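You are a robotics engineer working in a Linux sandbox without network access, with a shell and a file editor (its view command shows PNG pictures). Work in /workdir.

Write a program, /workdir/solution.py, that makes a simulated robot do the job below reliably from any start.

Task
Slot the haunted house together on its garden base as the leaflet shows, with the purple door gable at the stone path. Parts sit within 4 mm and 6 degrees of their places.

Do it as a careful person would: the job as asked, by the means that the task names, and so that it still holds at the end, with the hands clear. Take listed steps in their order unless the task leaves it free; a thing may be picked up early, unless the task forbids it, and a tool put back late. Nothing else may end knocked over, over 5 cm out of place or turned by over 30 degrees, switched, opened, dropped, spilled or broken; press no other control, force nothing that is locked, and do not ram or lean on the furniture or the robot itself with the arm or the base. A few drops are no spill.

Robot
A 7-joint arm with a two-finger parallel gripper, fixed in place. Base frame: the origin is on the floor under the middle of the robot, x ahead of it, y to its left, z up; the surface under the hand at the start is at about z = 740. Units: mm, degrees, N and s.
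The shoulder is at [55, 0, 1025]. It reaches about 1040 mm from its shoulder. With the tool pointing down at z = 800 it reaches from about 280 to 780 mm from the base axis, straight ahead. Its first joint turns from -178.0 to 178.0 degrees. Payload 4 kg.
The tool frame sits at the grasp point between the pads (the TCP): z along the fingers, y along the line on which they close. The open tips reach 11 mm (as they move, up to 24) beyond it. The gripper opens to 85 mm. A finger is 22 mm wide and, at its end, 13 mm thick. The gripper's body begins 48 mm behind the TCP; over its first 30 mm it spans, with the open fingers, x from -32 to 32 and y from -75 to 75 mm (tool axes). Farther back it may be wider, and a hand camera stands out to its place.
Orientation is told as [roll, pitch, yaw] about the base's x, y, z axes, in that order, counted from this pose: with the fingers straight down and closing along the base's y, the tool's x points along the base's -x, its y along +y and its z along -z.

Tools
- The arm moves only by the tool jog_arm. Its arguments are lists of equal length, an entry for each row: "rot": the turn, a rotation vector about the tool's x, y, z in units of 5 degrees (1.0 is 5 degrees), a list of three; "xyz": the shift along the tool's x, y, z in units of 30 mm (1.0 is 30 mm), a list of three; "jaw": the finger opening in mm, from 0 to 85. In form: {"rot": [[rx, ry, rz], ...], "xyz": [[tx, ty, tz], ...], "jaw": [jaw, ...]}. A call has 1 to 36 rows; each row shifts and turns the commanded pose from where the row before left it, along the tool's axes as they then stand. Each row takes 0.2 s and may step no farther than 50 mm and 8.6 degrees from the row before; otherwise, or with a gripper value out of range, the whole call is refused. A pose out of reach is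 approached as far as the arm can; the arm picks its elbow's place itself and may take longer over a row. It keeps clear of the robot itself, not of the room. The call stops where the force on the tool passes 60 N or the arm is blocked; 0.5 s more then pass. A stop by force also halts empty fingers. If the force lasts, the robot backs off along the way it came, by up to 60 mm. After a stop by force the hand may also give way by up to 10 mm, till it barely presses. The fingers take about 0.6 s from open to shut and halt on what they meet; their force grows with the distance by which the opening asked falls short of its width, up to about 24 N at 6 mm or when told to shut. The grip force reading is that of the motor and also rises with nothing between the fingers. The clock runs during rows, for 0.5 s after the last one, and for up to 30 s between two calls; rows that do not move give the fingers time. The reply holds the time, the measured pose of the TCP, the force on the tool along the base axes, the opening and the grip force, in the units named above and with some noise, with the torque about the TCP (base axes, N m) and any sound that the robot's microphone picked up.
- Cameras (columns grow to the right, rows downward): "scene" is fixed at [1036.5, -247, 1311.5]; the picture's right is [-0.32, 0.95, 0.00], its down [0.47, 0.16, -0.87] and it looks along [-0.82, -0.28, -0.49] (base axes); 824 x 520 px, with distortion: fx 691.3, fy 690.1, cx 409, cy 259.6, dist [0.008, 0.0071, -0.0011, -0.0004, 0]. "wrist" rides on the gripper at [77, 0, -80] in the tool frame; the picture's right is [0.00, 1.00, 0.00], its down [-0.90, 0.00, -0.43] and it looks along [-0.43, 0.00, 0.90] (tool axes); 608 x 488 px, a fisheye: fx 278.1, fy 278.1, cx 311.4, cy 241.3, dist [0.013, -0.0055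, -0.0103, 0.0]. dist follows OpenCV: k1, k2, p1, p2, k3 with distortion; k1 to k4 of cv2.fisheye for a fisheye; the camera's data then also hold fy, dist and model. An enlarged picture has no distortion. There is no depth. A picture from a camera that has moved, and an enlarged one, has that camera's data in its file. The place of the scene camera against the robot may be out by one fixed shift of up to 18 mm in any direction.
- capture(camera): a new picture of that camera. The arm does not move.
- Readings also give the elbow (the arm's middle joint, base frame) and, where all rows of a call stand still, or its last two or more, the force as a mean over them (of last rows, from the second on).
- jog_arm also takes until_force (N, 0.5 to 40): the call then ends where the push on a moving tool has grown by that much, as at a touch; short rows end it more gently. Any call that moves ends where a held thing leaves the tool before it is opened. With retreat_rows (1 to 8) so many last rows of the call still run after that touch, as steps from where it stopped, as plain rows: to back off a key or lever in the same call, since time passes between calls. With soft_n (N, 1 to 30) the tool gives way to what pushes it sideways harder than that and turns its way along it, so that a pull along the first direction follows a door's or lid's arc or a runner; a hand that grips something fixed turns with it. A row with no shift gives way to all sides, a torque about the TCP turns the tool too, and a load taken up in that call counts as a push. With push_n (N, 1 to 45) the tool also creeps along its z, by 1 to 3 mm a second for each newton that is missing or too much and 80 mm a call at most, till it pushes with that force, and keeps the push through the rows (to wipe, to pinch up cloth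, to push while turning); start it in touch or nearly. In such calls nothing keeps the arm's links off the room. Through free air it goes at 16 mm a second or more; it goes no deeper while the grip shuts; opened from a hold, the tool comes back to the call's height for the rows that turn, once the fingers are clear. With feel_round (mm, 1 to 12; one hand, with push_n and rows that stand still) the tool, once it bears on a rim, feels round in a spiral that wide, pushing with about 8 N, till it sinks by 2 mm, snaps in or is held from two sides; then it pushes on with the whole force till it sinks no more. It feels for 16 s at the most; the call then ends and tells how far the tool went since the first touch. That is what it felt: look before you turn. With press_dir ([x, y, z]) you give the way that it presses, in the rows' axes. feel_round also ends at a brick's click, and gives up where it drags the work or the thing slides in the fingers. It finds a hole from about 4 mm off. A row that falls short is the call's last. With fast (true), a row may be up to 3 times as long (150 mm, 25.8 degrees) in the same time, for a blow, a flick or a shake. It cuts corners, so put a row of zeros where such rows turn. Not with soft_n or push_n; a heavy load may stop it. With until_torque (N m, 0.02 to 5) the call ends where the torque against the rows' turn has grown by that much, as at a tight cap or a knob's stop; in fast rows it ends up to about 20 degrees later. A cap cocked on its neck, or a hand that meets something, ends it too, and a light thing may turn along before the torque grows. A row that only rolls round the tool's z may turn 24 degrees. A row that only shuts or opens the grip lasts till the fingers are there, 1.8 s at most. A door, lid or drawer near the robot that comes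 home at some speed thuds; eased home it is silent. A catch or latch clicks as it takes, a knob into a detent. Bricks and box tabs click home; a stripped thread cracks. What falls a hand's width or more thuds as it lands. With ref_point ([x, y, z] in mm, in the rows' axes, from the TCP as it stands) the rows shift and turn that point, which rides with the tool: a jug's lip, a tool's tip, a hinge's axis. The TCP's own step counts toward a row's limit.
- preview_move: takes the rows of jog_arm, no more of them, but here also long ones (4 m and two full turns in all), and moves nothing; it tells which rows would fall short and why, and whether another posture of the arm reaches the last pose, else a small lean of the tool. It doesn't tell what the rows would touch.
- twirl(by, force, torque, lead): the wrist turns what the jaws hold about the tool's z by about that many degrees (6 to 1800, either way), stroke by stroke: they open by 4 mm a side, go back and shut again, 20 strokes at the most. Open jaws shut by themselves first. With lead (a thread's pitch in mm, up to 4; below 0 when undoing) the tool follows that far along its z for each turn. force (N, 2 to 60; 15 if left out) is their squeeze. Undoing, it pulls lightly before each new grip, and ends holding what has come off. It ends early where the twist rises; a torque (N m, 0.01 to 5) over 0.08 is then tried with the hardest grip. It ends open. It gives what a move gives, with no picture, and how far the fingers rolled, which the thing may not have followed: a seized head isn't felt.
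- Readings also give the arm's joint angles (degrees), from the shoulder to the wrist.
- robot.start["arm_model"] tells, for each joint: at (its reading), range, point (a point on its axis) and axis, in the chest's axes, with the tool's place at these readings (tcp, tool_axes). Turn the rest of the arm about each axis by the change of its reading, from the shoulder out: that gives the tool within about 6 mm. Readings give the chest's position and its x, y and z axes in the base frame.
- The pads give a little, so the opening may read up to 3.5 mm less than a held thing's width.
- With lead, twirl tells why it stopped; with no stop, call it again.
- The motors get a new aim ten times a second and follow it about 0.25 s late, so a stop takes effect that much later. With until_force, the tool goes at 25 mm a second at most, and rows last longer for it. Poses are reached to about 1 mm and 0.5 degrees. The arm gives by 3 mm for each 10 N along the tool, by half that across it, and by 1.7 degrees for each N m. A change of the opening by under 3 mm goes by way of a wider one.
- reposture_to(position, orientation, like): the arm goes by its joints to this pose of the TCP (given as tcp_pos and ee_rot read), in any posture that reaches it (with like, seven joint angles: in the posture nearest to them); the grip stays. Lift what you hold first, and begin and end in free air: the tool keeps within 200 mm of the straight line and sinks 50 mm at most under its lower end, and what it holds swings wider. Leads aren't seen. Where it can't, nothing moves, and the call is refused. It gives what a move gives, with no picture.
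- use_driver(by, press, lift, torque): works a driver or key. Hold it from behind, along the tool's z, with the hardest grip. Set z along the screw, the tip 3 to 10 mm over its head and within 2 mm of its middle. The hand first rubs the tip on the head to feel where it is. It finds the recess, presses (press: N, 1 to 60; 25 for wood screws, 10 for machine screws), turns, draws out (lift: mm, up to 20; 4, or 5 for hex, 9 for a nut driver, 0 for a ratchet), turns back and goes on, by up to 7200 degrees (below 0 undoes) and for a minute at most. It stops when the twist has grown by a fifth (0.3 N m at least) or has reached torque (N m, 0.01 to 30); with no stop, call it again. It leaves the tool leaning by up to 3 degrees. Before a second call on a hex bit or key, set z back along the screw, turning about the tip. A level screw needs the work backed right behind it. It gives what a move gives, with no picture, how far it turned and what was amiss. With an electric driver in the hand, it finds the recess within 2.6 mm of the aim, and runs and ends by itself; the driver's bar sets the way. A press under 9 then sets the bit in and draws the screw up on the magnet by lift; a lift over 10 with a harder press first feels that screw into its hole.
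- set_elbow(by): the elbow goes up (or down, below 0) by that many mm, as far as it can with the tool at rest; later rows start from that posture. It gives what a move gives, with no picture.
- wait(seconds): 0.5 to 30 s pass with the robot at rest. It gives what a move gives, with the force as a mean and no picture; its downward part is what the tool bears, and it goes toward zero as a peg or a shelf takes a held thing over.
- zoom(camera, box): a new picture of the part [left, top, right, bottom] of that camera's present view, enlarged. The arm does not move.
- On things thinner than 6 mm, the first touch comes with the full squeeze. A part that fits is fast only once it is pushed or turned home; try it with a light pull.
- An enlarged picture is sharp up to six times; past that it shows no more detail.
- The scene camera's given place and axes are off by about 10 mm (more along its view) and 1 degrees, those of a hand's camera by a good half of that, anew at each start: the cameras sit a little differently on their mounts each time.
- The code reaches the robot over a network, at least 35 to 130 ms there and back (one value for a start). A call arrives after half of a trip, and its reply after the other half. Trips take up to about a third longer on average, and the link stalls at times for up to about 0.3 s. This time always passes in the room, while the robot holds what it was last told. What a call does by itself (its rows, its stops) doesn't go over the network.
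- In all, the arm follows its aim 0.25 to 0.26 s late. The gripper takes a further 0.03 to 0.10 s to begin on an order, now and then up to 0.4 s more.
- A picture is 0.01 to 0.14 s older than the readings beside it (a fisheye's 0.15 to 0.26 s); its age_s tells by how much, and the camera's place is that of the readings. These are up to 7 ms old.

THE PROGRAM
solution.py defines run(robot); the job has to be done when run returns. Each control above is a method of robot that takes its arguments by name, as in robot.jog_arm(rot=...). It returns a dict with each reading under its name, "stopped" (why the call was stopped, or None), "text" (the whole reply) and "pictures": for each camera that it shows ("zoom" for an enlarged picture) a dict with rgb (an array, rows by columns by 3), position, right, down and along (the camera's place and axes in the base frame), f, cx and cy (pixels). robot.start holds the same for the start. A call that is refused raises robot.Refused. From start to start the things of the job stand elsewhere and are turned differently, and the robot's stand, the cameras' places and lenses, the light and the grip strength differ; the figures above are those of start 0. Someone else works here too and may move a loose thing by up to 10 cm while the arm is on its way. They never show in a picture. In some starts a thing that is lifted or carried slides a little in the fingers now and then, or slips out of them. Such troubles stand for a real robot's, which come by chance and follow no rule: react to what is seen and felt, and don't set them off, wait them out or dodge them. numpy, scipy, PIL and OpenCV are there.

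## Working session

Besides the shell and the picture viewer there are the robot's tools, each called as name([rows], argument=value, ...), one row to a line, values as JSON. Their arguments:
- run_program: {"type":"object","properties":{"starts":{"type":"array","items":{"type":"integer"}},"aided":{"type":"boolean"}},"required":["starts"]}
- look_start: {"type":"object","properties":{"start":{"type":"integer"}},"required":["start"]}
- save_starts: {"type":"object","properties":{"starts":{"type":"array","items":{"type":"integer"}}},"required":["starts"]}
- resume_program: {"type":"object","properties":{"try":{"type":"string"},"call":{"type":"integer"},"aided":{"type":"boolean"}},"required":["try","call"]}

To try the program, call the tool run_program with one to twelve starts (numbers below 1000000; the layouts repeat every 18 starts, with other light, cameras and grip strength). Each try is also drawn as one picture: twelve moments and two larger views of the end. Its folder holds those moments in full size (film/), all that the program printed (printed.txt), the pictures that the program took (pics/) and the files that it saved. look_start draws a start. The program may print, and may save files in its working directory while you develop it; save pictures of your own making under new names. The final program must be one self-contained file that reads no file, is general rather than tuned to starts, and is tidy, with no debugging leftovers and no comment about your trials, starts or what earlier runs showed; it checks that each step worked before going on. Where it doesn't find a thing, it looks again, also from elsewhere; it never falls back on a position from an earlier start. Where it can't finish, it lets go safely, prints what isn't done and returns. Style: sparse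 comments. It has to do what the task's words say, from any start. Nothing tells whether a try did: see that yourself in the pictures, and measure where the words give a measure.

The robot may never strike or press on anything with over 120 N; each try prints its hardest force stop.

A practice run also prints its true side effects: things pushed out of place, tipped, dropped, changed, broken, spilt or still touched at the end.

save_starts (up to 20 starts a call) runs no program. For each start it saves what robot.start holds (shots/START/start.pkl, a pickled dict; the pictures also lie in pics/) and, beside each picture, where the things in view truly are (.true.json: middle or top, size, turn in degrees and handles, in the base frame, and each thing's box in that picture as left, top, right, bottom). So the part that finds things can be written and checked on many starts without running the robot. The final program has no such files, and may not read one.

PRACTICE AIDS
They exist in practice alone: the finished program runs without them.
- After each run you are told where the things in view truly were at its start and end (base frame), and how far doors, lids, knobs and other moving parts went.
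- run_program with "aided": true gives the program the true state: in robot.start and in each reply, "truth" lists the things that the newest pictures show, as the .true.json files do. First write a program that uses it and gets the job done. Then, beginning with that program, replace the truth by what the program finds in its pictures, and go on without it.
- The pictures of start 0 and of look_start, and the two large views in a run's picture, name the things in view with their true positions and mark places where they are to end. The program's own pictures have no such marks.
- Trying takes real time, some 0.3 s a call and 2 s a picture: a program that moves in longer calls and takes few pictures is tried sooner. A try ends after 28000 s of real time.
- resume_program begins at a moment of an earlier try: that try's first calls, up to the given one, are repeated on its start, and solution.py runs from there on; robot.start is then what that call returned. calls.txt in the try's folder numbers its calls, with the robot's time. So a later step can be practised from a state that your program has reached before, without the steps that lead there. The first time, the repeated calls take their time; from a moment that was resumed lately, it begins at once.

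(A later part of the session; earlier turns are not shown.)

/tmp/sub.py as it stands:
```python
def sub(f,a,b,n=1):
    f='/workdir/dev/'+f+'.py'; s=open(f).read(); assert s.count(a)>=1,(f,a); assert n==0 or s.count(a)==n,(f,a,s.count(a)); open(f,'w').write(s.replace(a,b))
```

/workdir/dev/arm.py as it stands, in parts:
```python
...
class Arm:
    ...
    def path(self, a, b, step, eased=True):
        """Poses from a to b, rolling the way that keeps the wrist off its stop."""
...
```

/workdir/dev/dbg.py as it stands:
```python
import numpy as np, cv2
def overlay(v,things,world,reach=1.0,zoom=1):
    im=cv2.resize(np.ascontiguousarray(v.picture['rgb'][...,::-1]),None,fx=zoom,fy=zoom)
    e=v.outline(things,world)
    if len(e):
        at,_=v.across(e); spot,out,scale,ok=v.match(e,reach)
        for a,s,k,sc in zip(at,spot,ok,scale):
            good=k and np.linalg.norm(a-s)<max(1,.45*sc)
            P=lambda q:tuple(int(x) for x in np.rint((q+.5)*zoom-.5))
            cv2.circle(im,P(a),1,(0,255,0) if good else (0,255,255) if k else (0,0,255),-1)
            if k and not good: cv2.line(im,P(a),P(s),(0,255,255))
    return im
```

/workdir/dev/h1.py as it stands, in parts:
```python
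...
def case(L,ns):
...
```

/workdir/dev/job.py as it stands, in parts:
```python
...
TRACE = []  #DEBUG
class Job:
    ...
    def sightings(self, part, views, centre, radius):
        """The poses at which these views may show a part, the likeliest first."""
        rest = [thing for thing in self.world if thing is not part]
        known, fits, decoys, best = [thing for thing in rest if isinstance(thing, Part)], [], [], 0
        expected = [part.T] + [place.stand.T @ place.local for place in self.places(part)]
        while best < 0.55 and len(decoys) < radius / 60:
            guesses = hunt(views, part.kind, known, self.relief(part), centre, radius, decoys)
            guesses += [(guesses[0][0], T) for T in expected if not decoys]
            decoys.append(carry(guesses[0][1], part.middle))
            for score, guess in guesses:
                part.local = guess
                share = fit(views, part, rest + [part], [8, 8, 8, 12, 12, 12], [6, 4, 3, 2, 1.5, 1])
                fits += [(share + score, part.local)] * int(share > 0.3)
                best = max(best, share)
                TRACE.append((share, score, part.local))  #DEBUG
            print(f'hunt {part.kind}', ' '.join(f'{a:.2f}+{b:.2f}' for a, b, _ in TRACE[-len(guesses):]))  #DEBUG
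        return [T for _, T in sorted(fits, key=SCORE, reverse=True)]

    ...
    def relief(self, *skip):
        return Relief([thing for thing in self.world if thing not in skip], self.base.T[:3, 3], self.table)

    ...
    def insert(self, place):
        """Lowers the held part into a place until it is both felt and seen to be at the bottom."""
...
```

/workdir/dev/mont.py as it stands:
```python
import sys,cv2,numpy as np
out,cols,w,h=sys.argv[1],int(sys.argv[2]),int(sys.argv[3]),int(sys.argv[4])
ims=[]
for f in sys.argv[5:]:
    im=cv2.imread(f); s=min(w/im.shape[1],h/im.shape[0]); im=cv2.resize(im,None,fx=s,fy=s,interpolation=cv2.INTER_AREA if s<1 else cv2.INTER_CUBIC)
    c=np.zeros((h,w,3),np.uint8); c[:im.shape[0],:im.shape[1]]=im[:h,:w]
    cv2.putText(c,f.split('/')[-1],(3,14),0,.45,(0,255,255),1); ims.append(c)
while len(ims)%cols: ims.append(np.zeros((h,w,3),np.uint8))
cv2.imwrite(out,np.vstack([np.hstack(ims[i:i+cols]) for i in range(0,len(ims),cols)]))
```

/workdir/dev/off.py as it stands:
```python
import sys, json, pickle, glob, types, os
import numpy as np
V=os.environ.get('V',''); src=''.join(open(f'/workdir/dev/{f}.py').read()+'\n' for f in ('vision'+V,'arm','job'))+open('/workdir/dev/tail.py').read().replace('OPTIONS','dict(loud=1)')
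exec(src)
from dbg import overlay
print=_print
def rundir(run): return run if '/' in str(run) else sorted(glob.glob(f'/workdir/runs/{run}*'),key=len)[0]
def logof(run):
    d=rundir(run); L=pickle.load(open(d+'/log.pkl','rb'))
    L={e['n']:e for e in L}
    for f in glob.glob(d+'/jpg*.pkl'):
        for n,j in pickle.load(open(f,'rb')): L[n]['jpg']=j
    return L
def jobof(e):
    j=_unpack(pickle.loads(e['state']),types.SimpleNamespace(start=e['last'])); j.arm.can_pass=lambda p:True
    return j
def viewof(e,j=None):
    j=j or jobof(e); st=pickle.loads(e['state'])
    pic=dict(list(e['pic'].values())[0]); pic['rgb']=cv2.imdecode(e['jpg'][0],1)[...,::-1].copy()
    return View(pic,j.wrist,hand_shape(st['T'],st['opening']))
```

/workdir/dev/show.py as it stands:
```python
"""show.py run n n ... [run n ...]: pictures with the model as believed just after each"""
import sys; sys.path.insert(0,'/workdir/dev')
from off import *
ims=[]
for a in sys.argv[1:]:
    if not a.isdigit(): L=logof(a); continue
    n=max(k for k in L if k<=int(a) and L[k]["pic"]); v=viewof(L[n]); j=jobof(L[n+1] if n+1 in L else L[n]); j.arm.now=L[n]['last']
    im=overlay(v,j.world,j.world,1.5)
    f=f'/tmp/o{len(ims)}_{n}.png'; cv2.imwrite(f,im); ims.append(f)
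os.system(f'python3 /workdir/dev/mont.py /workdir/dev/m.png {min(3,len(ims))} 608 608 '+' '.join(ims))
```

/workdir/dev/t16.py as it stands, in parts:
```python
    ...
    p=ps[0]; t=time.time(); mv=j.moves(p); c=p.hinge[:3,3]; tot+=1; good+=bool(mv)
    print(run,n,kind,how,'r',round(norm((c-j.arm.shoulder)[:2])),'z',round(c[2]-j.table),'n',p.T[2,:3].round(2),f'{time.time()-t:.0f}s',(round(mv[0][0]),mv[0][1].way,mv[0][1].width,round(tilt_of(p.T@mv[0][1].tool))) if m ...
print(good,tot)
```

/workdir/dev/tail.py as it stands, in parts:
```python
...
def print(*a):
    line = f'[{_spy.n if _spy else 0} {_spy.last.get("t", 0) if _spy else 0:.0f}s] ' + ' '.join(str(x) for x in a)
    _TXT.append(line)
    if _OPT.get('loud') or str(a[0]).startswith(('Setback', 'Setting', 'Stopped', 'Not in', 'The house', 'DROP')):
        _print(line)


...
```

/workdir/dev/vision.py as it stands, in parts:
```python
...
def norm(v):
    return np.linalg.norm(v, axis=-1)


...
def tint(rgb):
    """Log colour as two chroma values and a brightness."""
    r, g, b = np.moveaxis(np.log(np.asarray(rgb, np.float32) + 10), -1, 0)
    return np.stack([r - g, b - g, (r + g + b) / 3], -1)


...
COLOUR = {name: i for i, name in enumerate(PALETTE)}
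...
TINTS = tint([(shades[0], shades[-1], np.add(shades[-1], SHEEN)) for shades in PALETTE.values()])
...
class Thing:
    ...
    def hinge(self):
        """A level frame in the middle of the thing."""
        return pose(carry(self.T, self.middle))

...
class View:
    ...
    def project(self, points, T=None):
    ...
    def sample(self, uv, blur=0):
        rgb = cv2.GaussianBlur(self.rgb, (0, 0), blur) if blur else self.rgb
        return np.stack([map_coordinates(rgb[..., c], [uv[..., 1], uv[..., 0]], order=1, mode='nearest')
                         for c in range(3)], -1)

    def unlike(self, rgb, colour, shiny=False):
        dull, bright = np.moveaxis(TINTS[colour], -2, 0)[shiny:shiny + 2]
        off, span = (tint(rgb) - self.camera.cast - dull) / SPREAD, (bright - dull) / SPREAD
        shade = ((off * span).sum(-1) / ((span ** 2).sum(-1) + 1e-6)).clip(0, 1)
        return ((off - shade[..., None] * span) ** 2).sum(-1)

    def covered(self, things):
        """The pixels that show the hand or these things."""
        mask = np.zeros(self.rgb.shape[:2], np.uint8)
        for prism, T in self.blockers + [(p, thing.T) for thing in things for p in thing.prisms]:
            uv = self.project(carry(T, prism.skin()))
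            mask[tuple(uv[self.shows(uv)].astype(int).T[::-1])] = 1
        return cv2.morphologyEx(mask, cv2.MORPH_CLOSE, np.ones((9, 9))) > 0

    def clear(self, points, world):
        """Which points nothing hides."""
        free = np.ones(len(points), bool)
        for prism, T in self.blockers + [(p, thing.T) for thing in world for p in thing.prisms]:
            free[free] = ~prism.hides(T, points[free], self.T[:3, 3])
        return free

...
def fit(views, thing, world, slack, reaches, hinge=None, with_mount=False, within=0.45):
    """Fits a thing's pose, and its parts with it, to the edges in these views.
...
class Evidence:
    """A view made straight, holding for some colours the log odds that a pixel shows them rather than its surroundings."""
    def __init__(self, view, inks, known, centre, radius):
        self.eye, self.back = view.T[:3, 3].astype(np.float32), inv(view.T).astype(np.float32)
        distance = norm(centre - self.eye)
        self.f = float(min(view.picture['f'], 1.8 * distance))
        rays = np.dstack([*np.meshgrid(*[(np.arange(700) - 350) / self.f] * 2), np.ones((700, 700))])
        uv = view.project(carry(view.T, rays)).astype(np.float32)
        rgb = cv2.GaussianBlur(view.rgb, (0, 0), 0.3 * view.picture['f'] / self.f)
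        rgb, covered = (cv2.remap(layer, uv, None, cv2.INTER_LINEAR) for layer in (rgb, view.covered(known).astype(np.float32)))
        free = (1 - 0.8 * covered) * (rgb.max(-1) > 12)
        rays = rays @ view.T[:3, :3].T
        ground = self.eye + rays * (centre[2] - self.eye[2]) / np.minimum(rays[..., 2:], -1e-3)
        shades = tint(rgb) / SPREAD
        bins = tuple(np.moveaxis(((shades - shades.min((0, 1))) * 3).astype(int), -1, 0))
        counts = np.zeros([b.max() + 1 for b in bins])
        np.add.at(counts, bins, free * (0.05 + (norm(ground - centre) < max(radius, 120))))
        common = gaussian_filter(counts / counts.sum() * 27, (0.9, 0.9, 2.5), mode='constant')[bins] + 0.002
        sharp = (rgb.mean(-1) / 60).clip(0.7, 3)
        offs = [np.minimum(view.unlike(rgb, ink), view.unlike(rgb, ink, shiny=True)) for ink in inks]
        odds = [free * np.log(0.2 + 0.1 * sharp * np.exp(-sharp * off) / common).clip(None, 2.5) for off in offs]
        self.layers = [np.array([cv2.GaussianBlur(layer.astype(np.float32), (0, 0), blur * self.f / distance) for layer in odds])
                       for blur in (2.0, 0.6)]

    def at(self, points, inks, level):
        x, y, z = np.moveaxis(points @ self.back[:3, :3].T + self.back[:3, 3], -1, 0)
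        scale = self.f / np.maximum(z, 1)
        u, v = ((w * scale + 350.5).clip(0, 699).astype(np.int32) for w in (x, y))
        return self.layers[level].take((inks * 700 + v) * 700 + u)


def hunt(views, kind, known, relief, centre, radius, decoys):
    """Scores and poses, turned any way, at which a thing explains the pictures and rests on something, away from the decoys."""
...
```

```bash
cd /workdir && cat dev/tail.py | sed -n 1,200p; cat dev/h1.py | head -60
```

```text
# ======== debugging only
import base64, pickle, time, traceback, zlib
np.set_printoptions(suppress=True, linewidth=200)
_LOG, _TXT, _JOB = [], [], []
_OPT = dict(OPTIONS)


def _pack(j):
    index = lambda t: 'arm' if t is j.arm else things.index(t) if t is not None else None
    things = j.world + [p for p in j.parts if p not in j.world]
    place = lambda p: p and (index(p.stand), p.local, p.depth, p.stage)
    return dict(mount=j.wrist.mount, cast=j.wrist.cast, T=j.arm.T, opening=j.arm.now['opening'],
                arm={k: v for k, v in j.arm.__dict__.items() if k not in ('robot', 'now')},
                whole={k: v for k, v in j.whole.picture.items() if k != 'rgb'}, shape=j.whole.rgb.shape,
                things=[(t.kind, t.local, index(t.parent), t in j.world, (index(t.rack), t.slot, t.stage, t.fallen, t.misses) if isinstance(t, Part) else None) for t in things],
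                table=j.table, back=j.back, clearing=j.clearing, lost=index(j.lost), held=index(j.held), grasp=j.grasp and tuple(j.grasp), origin=place(j.origin), first_hold=j.first_hold)


def _unpack(s, robot):
    j = Job.__new__(Job)
    j.robot, j.wrist, j.arm = robot, Camera(), Arm.__new__(Arm)
    j.arm.__dict__.update(s['arm'], robot=robot, now=robot.start)
    j.wrist.mount, j.wrist.cast, j.chance = s['mount'], s['cast'], np.random.default_rng(0)
    j.whole = View(dict(s['whole'], rgb=np.zeros(s['shape'])), j.wrist)
    things = [Part(k, l) if extra else Thing(k, l) for k, l, _, _, extra in s['things']]
    get = lambda i: j.arm if i == 'arm' else things[i] if i is not None else None
    place = lambda p: p and Place(get(p[0]), *p[1:])
    for t, (_, _, parent, _, extra) in zip(things, s['things']):
        t.parent = get(parent)
        if extra:
            t.rack, t.slot, t.stage, t.fallen, t.misses = get(extra[0]), *(list(extra[1:]) + [0])[:4]
            t.misses = t.misses if isinstance(t.misses, int) else 0
            t.stage = min(t.stage, LOOSE)
    j.world, j.parts = [t for t, r in zip(things, s['things']) if r[3]], [t for t in things if isinstance(t, Part)]
    j.base, j.table, j.back, j.lost, j.held = things[0], s['table'], s['back'], get(s['lost']), get(s['held'])
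    j.clearing = s.get('clearing')
    j.grasp, j.origin, j.first_hold = s['grasp'] and Grasp(*s['grasp']), place(s['origin']), s['first_hold']
    for k, v in _OPT.get('attrs', {}).items():
        setattr(j, k, v)
    return j


class _Spy:
    def __init__(self, robot):
        self._r, self.start, self.Refused, self.n, self.last = robot, robot.start, robot.Refused, _OPT.get('n', 0), robot.start

    def __getattr__(self, name):
        def call(**kw):
            state = pickle.dumps(_pack(_JOB[-1]))
            r = getattr(self._r, name)(**kw)
            self.n += 1
            if 'tcp_pos' in r:
                self.last = r
            if r.get('stopped') and 'as much as was asked' not in r['stopped']:
                print('    !!', r['stopped'])
            for line in r['text'].split('\n'):
                if any(w in line for w in ('sound', 'heard', 'micro', 'thud', 'click')):
                    print('    !!', self.n, line[:250])
            _LOG.append(dict(state=state, n=self.n, name=name, kw=kw, last={k: v for k, v in self.last.items() if k not in ('pictures', 'text', 'truth')}, text=r['text'],
                             truth=r.get('truth'), jpg=[cv2.imencode('.jpg', p['rgb'][..., ::-1], [cv2.IMWRITE_JPEG_QUALITY, 93, cv2.IMWRITE_JPEG_SAMPLING_FACTOR, cv2.IMWRITE_JPEG_SAMPLING_FACTOR_444])[1] for p in r.get('pictures', {}).values()], pic={c: {k: v for k, v in p.items() if k != 'rgb'} for c, p in r.get('pictures', {}).items()}))
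            return r
        return call


_NAMES = {'tree': 'bare tree', 'side': 'house side', 'roof': 'house roof'}


def hook(job, p):
    truth = _LOG[-1]['truth'] if _LOG else None
    mid = carry(p.T, p.middle)
    ts = [t for t in truth or [] if t['name'] == _NAMES.get(p.kind, p.kind)]
    if ts:
        t = min(ts, key=lambda t: norm(mid - t['centre']))
        d = (mid - job.arm.offset - t['centre']) @ p.T[:3, :3]
        tilt = np.degrees(np.arccos(min(1, p.T[2, 2])))
        print('     truth: est-true', d.round(1), 'tilt est/true', round(tilt, 1), t['tilt'], '<<<<<' if norm(d) > 2.2 or abs(tilt - t['tilt']) > 1.6 else '')


_print = print
_spy = None


def print(*a):
    line = f'[{_spy.n if _spy else 0} {_spy.last.get("t", 0) if _spy else 0:.0f}s] ' + ' '.join(str(x) for x in a)
    _TXT.append(line)
    if _OPT.get('loud') or str(a[0]).startswith(('Setback', 'Setting', 'Stopped', 'Not in', 'The house', 'DROP')):
        _print(line)


def _sabotage(job):
    """Practice drops: lets go of a part at a chosen point."""
    drops = _OPT.get('drops')
    if not drops:
        return
    key = tuple(np.round(job.base.T[:2, 3]))
    rng = np.random.default_rng(int(abs(job.wrist.mount[0, 3]) * 1e4) + _OPT.get('seed', 0))
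    kinds = [drops[rng.integers(len(drops))]] if _OPT.get('one') else list(drops)
    for kind in _OPT.get('skip', []):
        STEPS.remove(kind)
    if _OPT.get('one') == 'only':
        STEPS[:] = {'window gable': STEPS[:1], 'door gable': STEPS[:2], 'side': STEPS[:4], 'roof': STEPS[:5]}.get(kinds[0], kinds)
    insert = job.insert

    def dropping(place):
        part, arm = job.held, job.arm
        if part.kind in kinds and place.stage == SEATED:
            kinds.remove(part.kind)
            a, b = arm.aim, place.stand.T @ place.local @ inv(part.local)
            legs = [(a, job.over(a)), (job.over(a), job.over(b)), (job.over(b), raised(b, place.depth + 12))]
            leg, t = _OPT.get('leg', rng.choice(3, p=(.25, .6, .15))), _OPT.get('t', rng.uniform(0.1, 0.9))
            for p, q in legs[:leg]:
                arm.travel(q)
            p, q = legs[leg]
            out = np.r_[(q[:2, 3] - arm.shoulder[:2]) / norm(q[:2, 3] - arm.shoulder[:2]), 0] * _OPT.get('out', 0)
            path = [arm.drawn_in(P) for P in arm.path(arm.aim, pose(out) @ q @ pose(turn=rng.normal(0, 2.5, 3)), 40)]
            k = int(t * len(path))
            rows = arm.rows(path[:k + 3])
            rows['jaw'][k:] = [12.0 + job.grasp.width] * len(rows['jaw'][k:])
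            arm.now, arm.aim, arm.jaw = job.robot.jog_arm(**rows), path[:k + 3][-1], 12 + job.grasp.width
            print('DROP', part.kind, leg, round(t, 2), carry(part.T, (0, 0, 0)).round())
            arm.jog([arm.aim] * 3)
            arm.grip(0)
            job.check_grip()
        return insert(place)
    job.insert = dropping

    count = {}
    if _OPT.get('force_drag'):
        moves, drags, done = job.moves, job.drags, []
        job.moves = lambda p: [] if p.stage == LOOSE and len(done) < 2 else moves(p)
        job.shoves = lambda *a: []
        tips = globals()['fingertips']
        globals()['fingertips'] = lambda f, s, heel=False: [T for T in tips(f, s, heel) if not heel or len(done) > 2 or tilt_of(T) > (0, 47, 23)[len(done)]]
        job.drags = lambda p: done.append(1) or drags(p)

    def skipping(name):
        f = getattr(job, name)

        def g(part):
            try:
                count[id(part)] = count.get(id(part), 0) + 1
                if count[id(part)] > 24:
                    raise Stuck('debug cap')
                return f(part)
            except Stuck as trouble:
                kind = part.kind
                gone = {'window gable': [kind, 'side', 'roof'], 'door gable': [kind, 'side', 'roof'], 'side': [kind, 'roof']}.get(kind, [kind])
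                STEPS[:] = [k for k in STEPS if k not in gone]
                job.lost = None
                print('DROP gave up', kind)
                raise Trouble(str(trouble))
        setattr(job, name, g)
    skipping('locate'), skipping('drag')


_init, _survey = Job.__init__, Job.survey


def _new_init(self, robot):
    _JOB.append(self)
    if 'state' in _OPT:
        self.__dict__.update(_unpack(pickle.loads(zlib.decompress(base64.b64decode(_OPT['state']))), robot).__dict__)
        self.arm.aim = self.arm.T
    else:
        _init(self, robot)


def _new_survey(self):
    if 'state' not in _OPT:
        _survey(self)
    if 'steps' in _OPT:
        STEPS[:] = _OPT['steps']
    globals().update(_OPT.get('globals', {}))
    _sabotage(self)


Job.__init__, Job.survey = _new_init, _new_survey
_run = run


def run(robot):
    global _spy
    _spy = _Spy(robot)
    t = time.time()
    try:
        _run(_spy)
    except Exception:
        print('Stopped', traceback.format_exc())
    finally:
        for k in range(0, len(_LOG), 300):
            pickle.dump([(e['n'], e.pop('jpg')) for e in _LOG[k:k + 300]], open(f'jpg{k // 300}.pkl', 'wb'))
        pickle.dump(_LOG, open('log.pkl', 'wb'))
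        open('dbg.txt', 'w').write('\n'.join(_TXT) + '\n')
        _print('real', round(time.time() - t), 'cpu', round(time.process_time()))
"""h1.py run.. | run n : hunt offline"""
import sys,time; sys.path.insert(0,'/workdir/dev')
from off import *
import off
off.print=lambda *a:None
NAME=dict(tree='bare tree',side='house side',roof='house roof')
RES=[]
def case(L,ns):
    j=jobof(L[ns[-1]]); views=[viewof(L[n],j) for n in ns]; p=j.lost
    k=jobof(L[ns[-1]+1])
    for a,b in zip(j.world,k.world):
        if not isinstance(a,Part): a.local=b.local
    tr=[t for n in ns for t in L[n]['truth'] if t['name']==NAME.get(p.kind,p.kind)]
    others=[q.hinge[:3,3] for q in j.world if q.kind==p.kind]
    tr=max(tr,key=lambda t:min([norm(o-t['centre']) for o in others]+[999])) if tr else None
    return j,views,p,tr
def test(run,L,ns,radius=150,show=False):
    j,views,p,tr=case(L,ns)
    if tr is None: return print(run,ns[0],'not in view')
    c=np.r_[p.hinge[:2,3],j.table-2]; away=norm(c[:2]-tr['centre'][:2])
    t=time.time(); TRACE.clear(); Ts=j.sightings(p,views,c,radius)
    def err(T): p.local=T; return norm(p.hinge[:3,3]-j.arm.offset-tr['centre'])+0.5*abs(np.degrees(np.arccos(p.T[2,2]))-tr['tilt'])
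    e=[err(T) for T in Ts[:2]]; ok=bool(e) and e[0]<7; RES.append(ok)
    if not ok or show or os.environ.get('ALL'): print(run,ns[0],p.kind,'away',round(away),'tilt',tr['tilt'],'z',tr['centre'][2],f't {time.time()-t:.1f}','OK' if ok else 'BAD',np.round(e),' | '.join(f'{a:.2f}+{b:.2f} {err(T):.0f}' for a,b,T in TRACE[:8]))
    if show and Ts:
        p.local=Ts[0]; ims=[]
        for k,v in enumerate(views): f=f'/tmp/h{k}.png'; cv2.imwrite(f,overlay(v,[p],j.world+[p],1.5)); ims.append(f)
        os.system(f'python3 /workdir/dev/mont.py /workdir/dev/m.png 2 608 490 '+' '.join(ims))
def sets(run,L):
    out=[]; last=None
    for line in open(rundir(run)+'/dbg.txt'):
        if 'Setback' in line or 'dragged' in line or 'laid' in line or 'check' in line: last=None
        if 'hunt' in line and last is None:
            n=last=int(line[1:].split()[0]); ns=[]
            while len(ns)<4:
                if L[n]['name']=='capture': ns.insert(0,n)
                n-=1
            out.append(ns)
    return out
if __name__=='__main__':
    if len(sys.argv)>2 and sys.argv[2].isdigit():
        L=logof(sys.argv[1]); test(sys.argv[1],L,[s for s in sets(sys.argv[1],L) if s[-1]>=int(sys.argv[2])][0],show=True)
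    else:
        for run in sys.argv[1:]:
            L=logof(run)
            for ns in sets(run,L):
                if os.environ.get('K') and jobof(L[ns[-1]]).lost.kind not in os.environ['K']: continue
                test(run,L,ns)
        print(sum(RES),len(RES))
```

```bash
cd /workdir && OMP_NUM_THREADS=1 python3 dev/show.py 036_start262 33 35 37 39
```

```text
(no output)
```

View /workdir/dev/m.png

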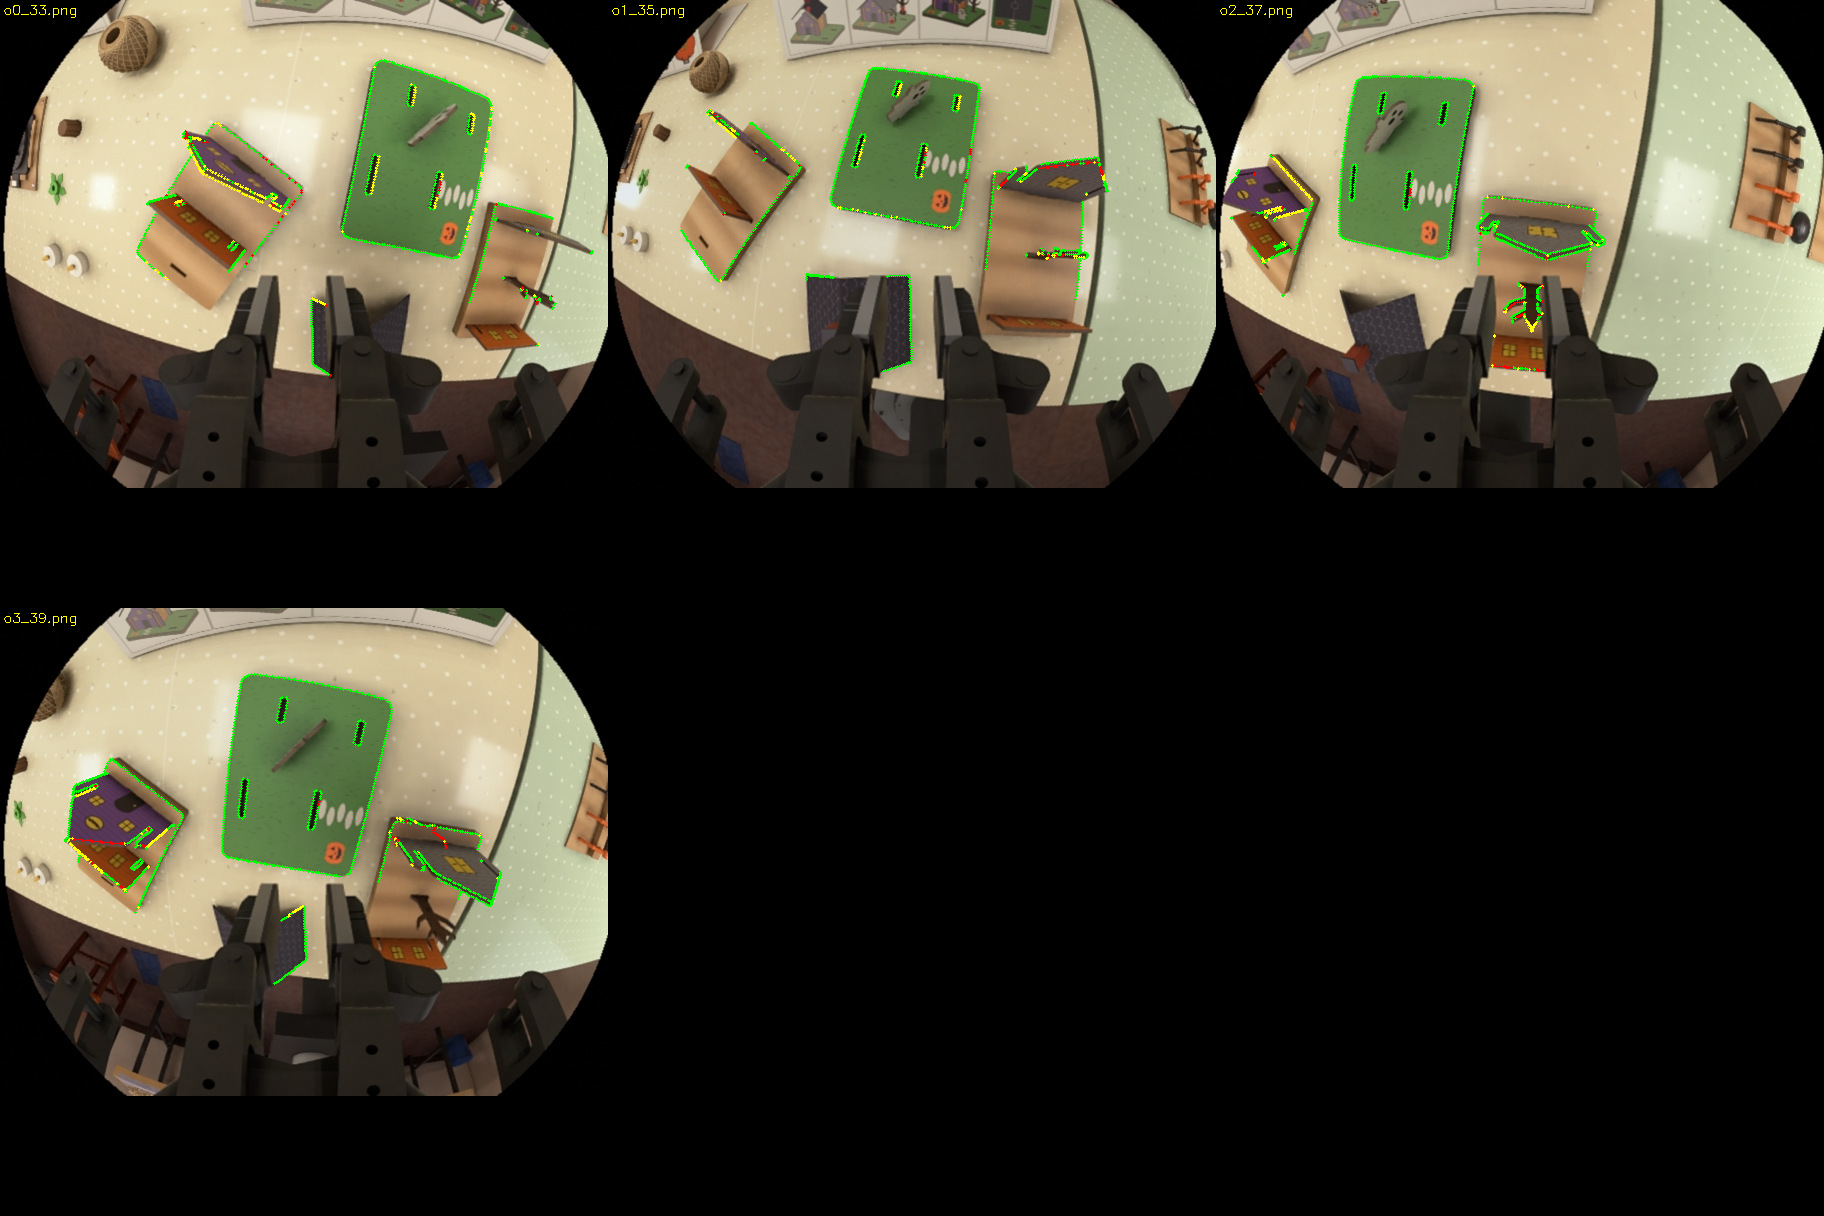

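```bash
cd /workdir && cat > dev/h3.py <<'E'
import sys; sys.path.insert(0,'/workdir/dev')
from h1 import *
L=logof('036_start262'); ns=[33,35,37,39]
j,views,p,tr=case(L,ns); print(tr)
c=np.array(tr['centre'])+j.arm.offset
known=[t for t in j.world if isinstance(t,Part)]
g=hunt(views,'ghost',known,j.relief(p),np.r_[c[:2],j.table-2],50,[])
for s,T in g:
    p.local=T; sh=fit(views,p,j.world+[p],[8,8,8,12,12,12],[6,4,3,2,1.5,1])
    print(round(s,2),round(sh,2),(p.hinge[:3,3]-c).round(1),round(np.degrees(np.arccos(p.T[2,2]))))
print(j.wrist.cast, TINTS[COLOUR['white']], TINTS[COLOUR['rim']])
for v in views:
    uv=v.project(c[None]); rgb=v.sample(uv); print(uv.round(),rgb.round(),(tint(rgb)-j.wrist.cast).round(2),v.unlike(rgb,COLOUR['white']).round(1),v.unlike(rgb,COLOUR['rim']).round(1))
E
OMP_NUM_THREADS=1 python3 dev/h3.py
```

```text
{'name': 'ghost', 'centre': [195.0, -697.0, 777.0], 'size': [46.0, 4.0, 67.0], 'yaw': -126.0, 'tilt': 80, 'foot_top_z': [748.0, 805.0]}
0.19 0.79 [ 0.8 -0.8 -0.5] 79
0.09 0.56 [1.4 0.3 0.9] 104
0.08 0.5 [-3.  -6.2 -1.9] 75
0.05 0.8 [ 0.7 -0.8 -0.8] 78
0.03 0.43 [ 0.  -1.4 -2.7] 107
0.03 0.45 [-0.7 -2.8 -0.2] 134
0.02 0.57 [ 1.5  0.3 -0.7] 99
-0.0 0.39 [-4.5 -7.7  0.3] 95
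[ 0.04987431 -0.01180601  0.05593014] [[ 0.10536051 -0.22778416  4.6413236 ]
 [-0.00966215 -0.07484818  5.309368  ]
 [-0.00793648 -0.06111908  5.5103707 ]] [[ 0.13353133 -0.2719338   3.6915352 ]
 [ 0.17768097 -0.18232155  4.2751193 ]
 [ 0.11302328 -0.1082139   4.7637773 ]]
[[434. 125.]] [[130. 115.  94.]] [[ 0.07 -0.17  4.75]] [0.] [1.8]
[[301. 101.]] [[107. 104.  85.]] [[-0.02 -0.17  4.63]] [0.7] [2.9]
[[170. 127.]] [[118. 116.  94.]] [[-0.03 -0.19  4.72]] [0.7] [3.6]
[[299. 137.]] [[92. 76. 61.]] [[ 0.12 -0.18  4.39]] [0.4] [0.3]
```

```bash
cd /workdir && cp dev/job.py dev/job_v13.py && python3 - <<'E'
exec(open('/tmp/sub.py').read())
sub('job',"len(decoys) < radius / 60:","len(decoys) < 3 + radius / 60:")
E
OMP_NUM_THREADS=1 ALL=1 python3 - <<'E'
import sys; sys.path.insert(0,'/workdir/dev')
from h1 import *
import builtins
L=logof('036_start262'); ns=[33,35,37,39]
j,views,p,tr=case(L,ns)
c=np.r_[p.hinge[:2,3],j.table-2]
t=time.time(); Ts=j.sightings(p,views,c,150); print(time.time()-t)
for a,b,T in TRACE:
    p.local=T; print(f'{a:.2f}+{b:.2f}',p.hinge[:3,3].round(),end=' | ')
print()
for T in Ts[:3]:
    p.local=T; print(p.hinge[:3,3].round())
E
```

```text
78.08015441894531
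0.30+0.54 [  54. -623.  759.] | 0.17+0.54 [  66. -616.  760.] | 0.15+0.54 [  69. -612.  773.] | 0.23+0.53 [  54. -623.  762.] | 0.21+0.52 [  63. -607.  757.] | 0.17+0.52 [  62. -622.  768.] | 0.30+0.52 [  57. -622.  762.] | 0.31+0.50 [  49. -622.  758.] | 0.11+0.54 [ 184. -683.  930.] | 0.10+0.54 [ 138. -723.  779.] | 0.08+0.54 [ 452. -486.  773.] | 0.14+0.44 [  74. -611.  799.] | 0.13+0.43 [  75. -625.  796.] | 0.13+0.43 [  78. -608.  796.] | 0.14+0.42 [  79. -605.  793.] | 0.13+0.41 [  69. -609.  796.] | 0.20+0.40 [  69. -621.  799.] | 0.17+0.40 [  76. -613.  791.] | 0.21+0.40 [  82. -623.  796.] | 0.22+0.31 [ 335. -618.  776.] | 0.18+0.31 [ 336. -619.  764.] | 0.21+0.30 [ 336. -615.  749.] | 0.23+0.30 [ 339. -607.  765.] | 0.21+0.30 [ 331. -619.  760.] | 0.23+0.30 [ 337. -617.  767.] | 0.13+0.30 [ 321. -602.  757.] | 0.25+0.30 [ 344. -614.  755.] | 0.11+0.27 [  80. -592.  766.] | 0.41+0.26 [ 200. -843.  756.] | 0.40+0.26 [ 202. -839.  762.] | 0.28+0.26 [  36. -634.  790.] | 0.37+0.26 [ 196. -841.  761.] | 0.16+0.26 [  83. -593.  766.] | 0.17+0.25 [  63. -586.  759.] | 0.16+0.25 [  65. -587.  764.] | 0.42+0.27 [ 202. -841.  759.] | 0.30+0.26 [  34. -633.  788.] | 0.42+0.26 [ 198. -843.  757.] | 0.26+0.26 [  33. -632.  797.] | 0.42+0.25 [ 174. -845.  760.] | 0.37+0.25 [ 196. -841.  761.] | 0.24+0.25 [  27. -639.  783.] | 0.24+0.24 [  43. -638.  798.] | 0.28+0.26 [  36. -634.  791.] | 0.28+0.25 [  30. -634.  790.] | 0.20+0.24 [  36. -632.  799.] | 0.24+0.24 [  42. -639.  802.] | 0.22+0.24 [  11. -626.  765.] | 0.25+0.23 [  25. -639.  787.] | 0.14+0.23 [  69. -620.  838.] | 0.27+0.23 [  15. -625.  765.] | 
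[  57. -622.  762.]
[  49. -622.  758.]
[ 198. -843.  757.]
```

```bash
cd /workdir && cp dev/job_v13.py dev/job.py && cp dev/vision.py dev/vision_v13.py && grep -c "hunt" runs/*/dbg.txt | grep -v ":0" | wc -l && grep -l hunt runs/*/dbg.txt | sed 's/runs.//; s/.dbg.txt//' | tr '\n' ' '; ls runs/02[0-9]*/log.pkl | wc -l; df -h /workdir | tail -1
cat > dev/h4.py <<'E'
import sys; sys.path.insert(0,'/workdir/dev')
from h1 import *
L=logof('036_start262'); ns=[33,35,37,39]
j,views,p,tr=case(L,ns)
c=np.r_[p.hinge[:2,3],j.table-2]
known=[t for t in j.world if isinstance(t,Part)]
ims=[]
for v in views:
    e=Evidence(v,[COLOUR['white'],COLOUR['rim']],known,c,150)
    ims.append(np.vstack([(e.layers[1][k][100:600,100:600]*50+100).clip(0,255) for k in (0,1)]))
cv2.imwrite('/workdir/dev/m.png',np.hstack(ims))
E
OMP_NUM_THREADS=1 python3 dev/h4.py
```

```text
92
017_start1 017_start11 017_start13 017_start3 017_start5 017_start6 017_start7 017_start8 018_start13 019_start109 019_start111 019_start113 019_start114 019_start115 019_start116 019_start119 019_start121 021_start123 022_start123 023_start136 023_start140 023_start141 023_start142 023_start143 023_start148 023_start149 023_start159 024_start144 024_start145 024_start146 024_start147 024_start150 024_start151 024_start152 024_start153 024_start160 024_start161 024_start166 024_start167 025_start150 025_start154 025_start155 025_start156 025_start157 025_start158 025_start168 025_start171 025_start177 025_start179 025_start184 029_start212 029_start216 029_start218 030_start212 030_start230 030_start231 030_start232 030_start233 030_start234 030_start235 030_start236 030_start237 030_start238 030_start243 031_start230 031_start231 031_start232 031_start234 031_start236 031_start238 031_start241 031_start243 032_start244 032_start245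 032_start246 032_start247 032_start248 032_start249 032_start250 032_start251 035_start252 035_start253 035_start254 035_start255 035_start256 035_start258 035_start259 035_start261 036_start262 036_start263 036_start264 036_start265 57
/dev/vda        252G   11G   71G  14% /[ WARN:0@4.040] global loadsave.cpp:1063 imwrite_ Unsupported depth image for selected encoder is fallbacked to CV_8U.
```

View /workdir/dev/m.png

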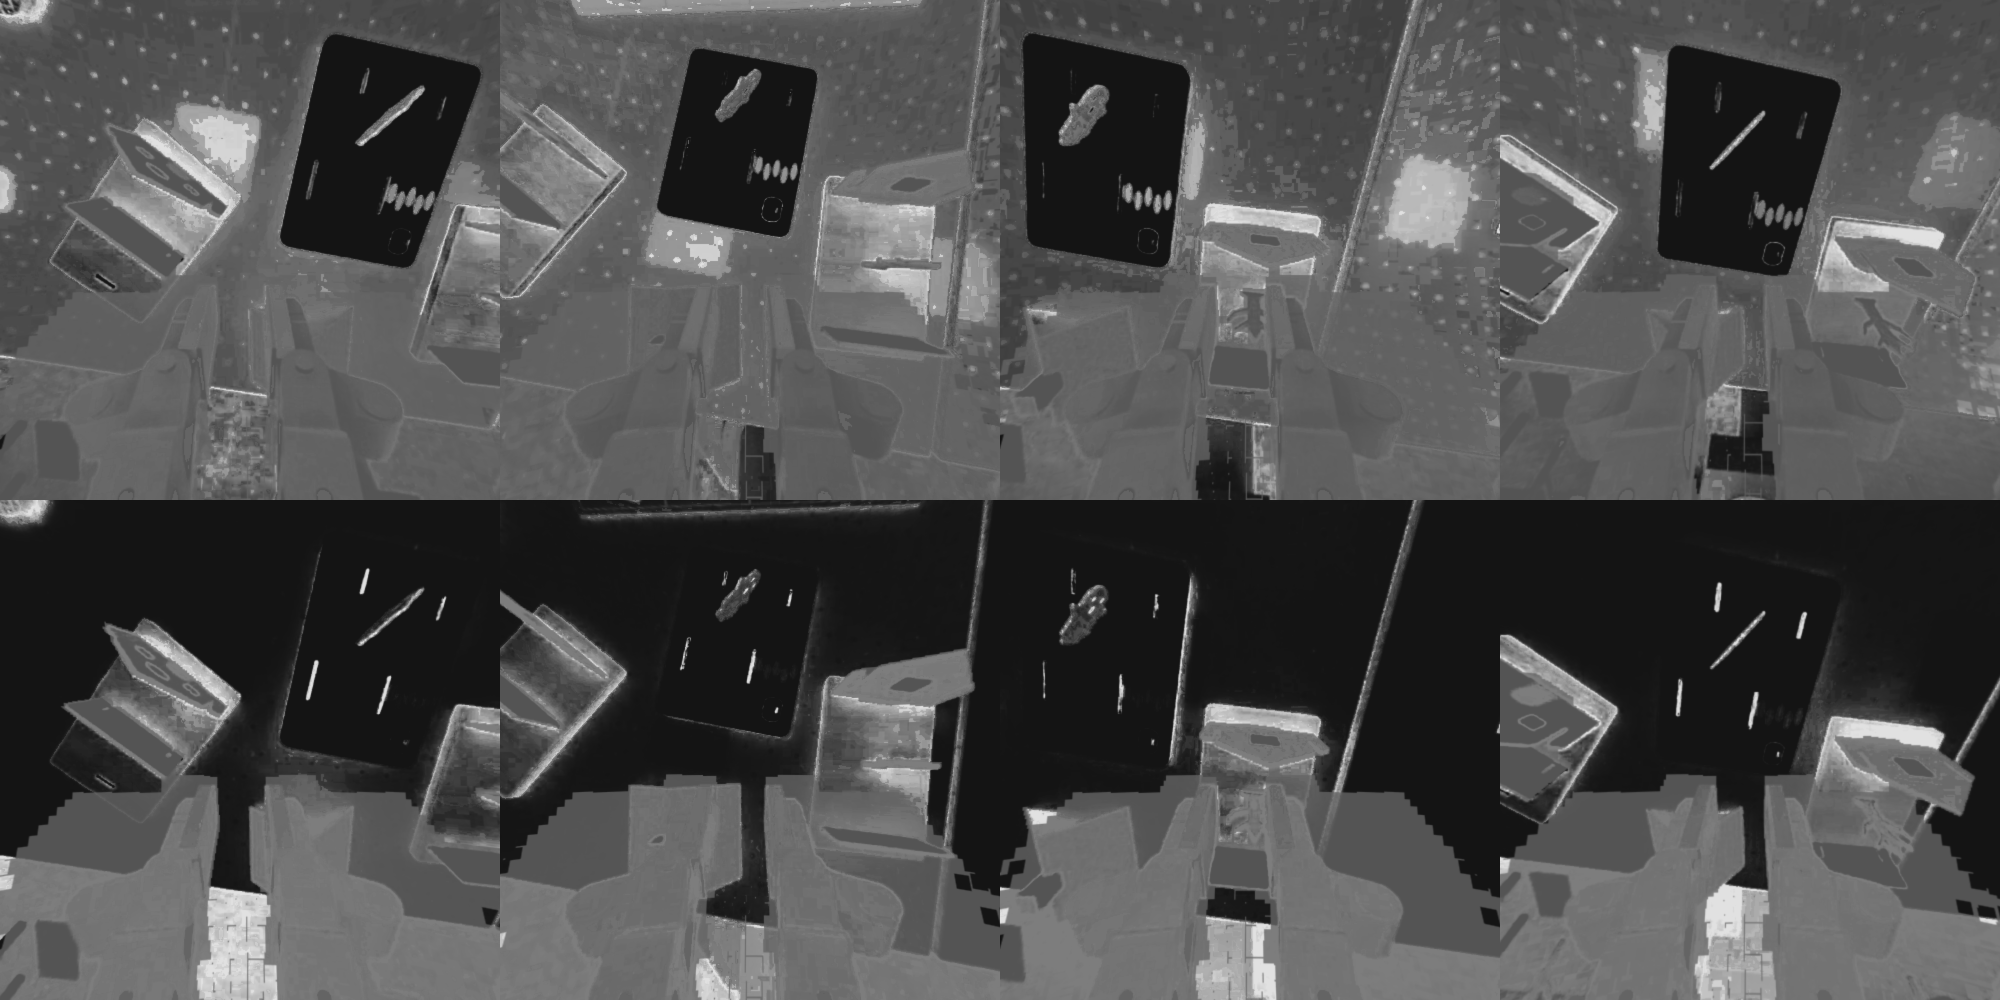

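```bash
cd /workdir && python3 - <<'E'
s=open('dev/vision.py').read()
old=s[s.index("        counts = np.zeros([b.max() + 1 for b in bins])"):s.index("        sharp = (rgb.mean(-1) / 60)")]
new='''        weight = free * (0.05 + (norm(ground - centre) < max(radius, 120)))

        def usual(region):
            counts = np.zeros([b.max() + 1 for b in bins])
            np.add.at(counts, bins, weight * (region + 0.05))
            return gaussian_filter(counts / counts.sum() * 27, (0.9, 0.9, 2.5), mode='constant')[bins] + 0.002

        common = usual(1)
        for kind in ('base', 'rack'):
            region = cv2.remap(view.covered([t for t in known if t.kind == kind], False).astype(np.float32), uv, None, cv2.INTER_LINEAR) > 0.5
            common = np.where(region, MIX, common)
'''
s=s.replace(old,new)
s=s.replace('view.covered(known)',"view.covered([t for t in known if t.kind not in ('base', 'rack')])")
s=s.replace('def covered(self, things):','def covered(self, things, hand=True):').replace("for prism, T in self.blockers + [(p, thing.T) for thing in things for p in thing.prisms]:\n            uv","for prism, T in self.blockers * hand + [(p, thing.T) for thing in things for p in thing.prisms]:\n            uv")
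open('dev/vision_a.py','w').write(s.replace('MIX','usual(region)'))
open('dev/vision_b.py','w').write(s.replace('MIX',"usual(region) if kind == 'rack' else np.minimum(common, usual(region))"))
o=open('dev/off.py').read()
if 'KNOWN' not in o:
    o=o.replace("exec(src)","if V and V!='_v13': src=src.replace('[thing for thing in rest if isinstance(thing, Part)], [], [], 0','rest, [], [], 0')  # KNOWN\nexec(src)")
    open('dev/off.py','w').write(o)
h=open('dev/h4.py').read().replace("known=[t for t in j.world if isinstance(t,Part)]","known=j.world")
open('dev/h4.py','w').write(h)
E
V=_a OMP_NUM_THREADS=1 python3 dev/h4.py 2>/dev/null; V=_a OMP_NUM_THREADS=1 ALL=1 python3 dev/h1.py 036_start262 | cut -c1-250
```

```text
036_start262 33 ghost away 15 tilt 80 z 777.0 t 27.3 OK [2. 7.] 0.41+0.27 148 | 0.42+0.26 154 | 0.48+0.26 5 | 0.55+0.26 7 | 0.37+0.26 154 | 0.42+0.25 159 | 0.46+0.24 153 | 0.42+0.24 151
1 1
```

View /workdir/dev/m.png

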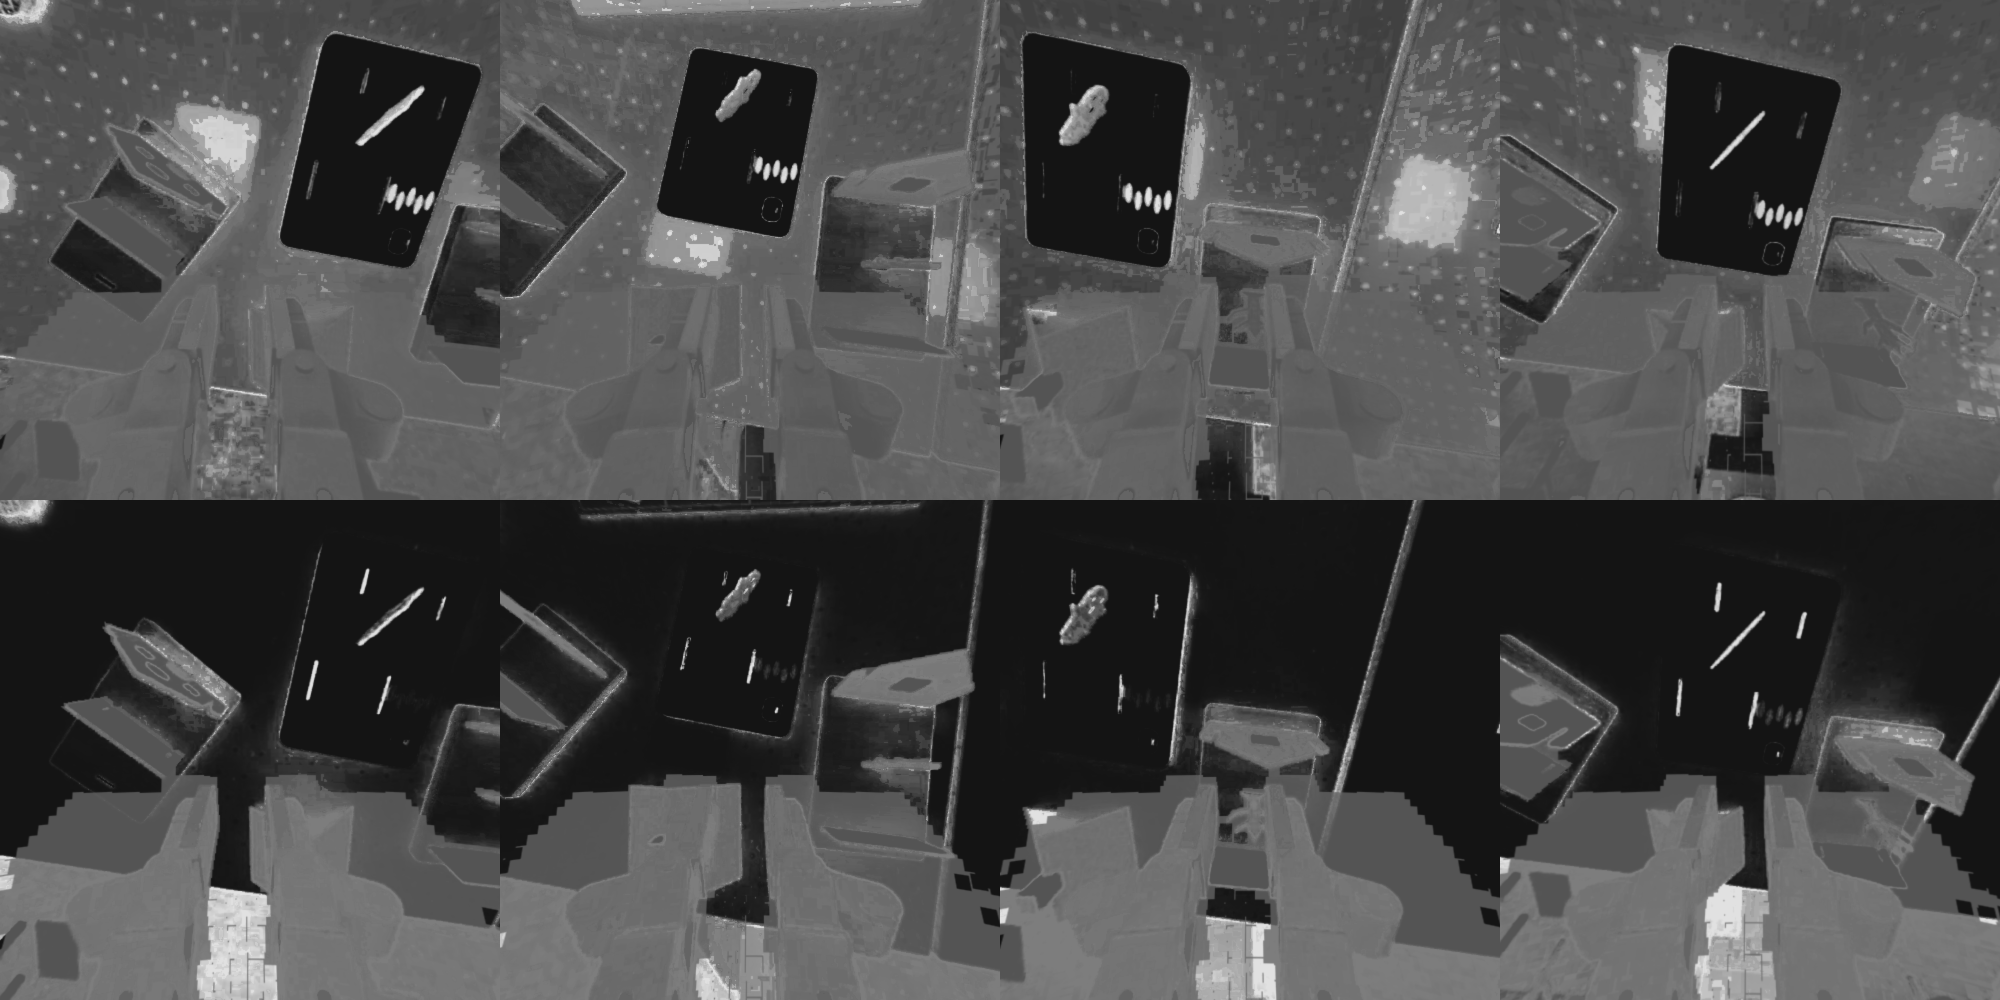

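```bash
cd /workdir && cat > dev/h5.py <<'E'
"""h5.py part nparts: sightings on all saved drops"""
import sys; sys.path.insert(0,'/workdir/dev')
from h1 import *
import builtins
runs=sorted(os.path.basename(os.path.dirname(f)) for f in glob.glob('/workdir/runs/0[23]*/dbg.txt') if 'hunt' in open(f).read() and os.path.basename(os.path.dirname(f))>='024')
def dropsets(run,L):
    out=[]; armed=False
    for line in open(rundir(run)+'/dbg.txt'):
        if 'slipped' in line: armed=True
        if 'hunt' in line and armed:
            armed=False; n=int(line[1:].split()[0]); ns=[]
            while len(ns)<4:
                if L[n]['name']=='capture': ns.insert(0,n)
                n-=1
            out.append(ns)
    return out
k,m=map(int,sys.argv[1:3])
for run in runs[k::m]:
    try: L=logof(run)
    except Exception as e: continue
    for ns in dropsets(run,L):
        try:
            j,views,p,tr=case(L,ns)
        except Exception as e:
            builtins.print(run,ns[0],'ERR',repr(e)[:60],flush=True); continue
        if tr is None or len(sys.argv)>3: 
            builtins.print(run,ns[0],p.kind,'skip',flush=True); continue
        c=np.r_[p.hinge[:2,3],j.table-2]; away=norm(c[:2]-tr['centre'][:2])
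        t=time.time(); TRACE.clear(); Ts=j.sightings(p,views,c,150)
        def err(T): p.local=T; return norm(p.hinge[:3,3]-j.arm.offset-tr['centre'])+0.5*abs(np.degrees(np.arccos(min(1,p.T[2,2])))-tr['tilt'])
        e=[err(T) for T in Ts[:2]]
        builtins.print(run,ns[0],p.kind.replace(' ','_'),'away',round(away),'tilt',tr['tilt'],'n',len(TRACE),'OK' if e and e[0]<7 else 'NEAR' if e and min(e)<20 else 'BAD',np.round(e),f'{time.time()-t:.0f}s',flush=True)
E
OMP_NUM_THREADS=1 python3 dev/h5.py 0 1 count | awk '{print $3,$4}' | sort | uniq -c
```

```text
     33 door gable
     28 ghost skip
     23 roof skip
     26 side skip
     28 tree skip
     30 window gable
```

```bash
cd /workdir && (OMP_NUM_THREADS=1 python3 dev/h5.py 0 1 > /tmp/h_base.txt 2>&1 & V=_b OMP_NUM_THREADS=1 python3 dev/h5.py 0 1 > /tmp/h_b.txt 2>&1 ; wait)
```

```text
Still running in the background as job /tmp/bash_jobs.1000/4c82a6ba58a9 (pid 11222).
```

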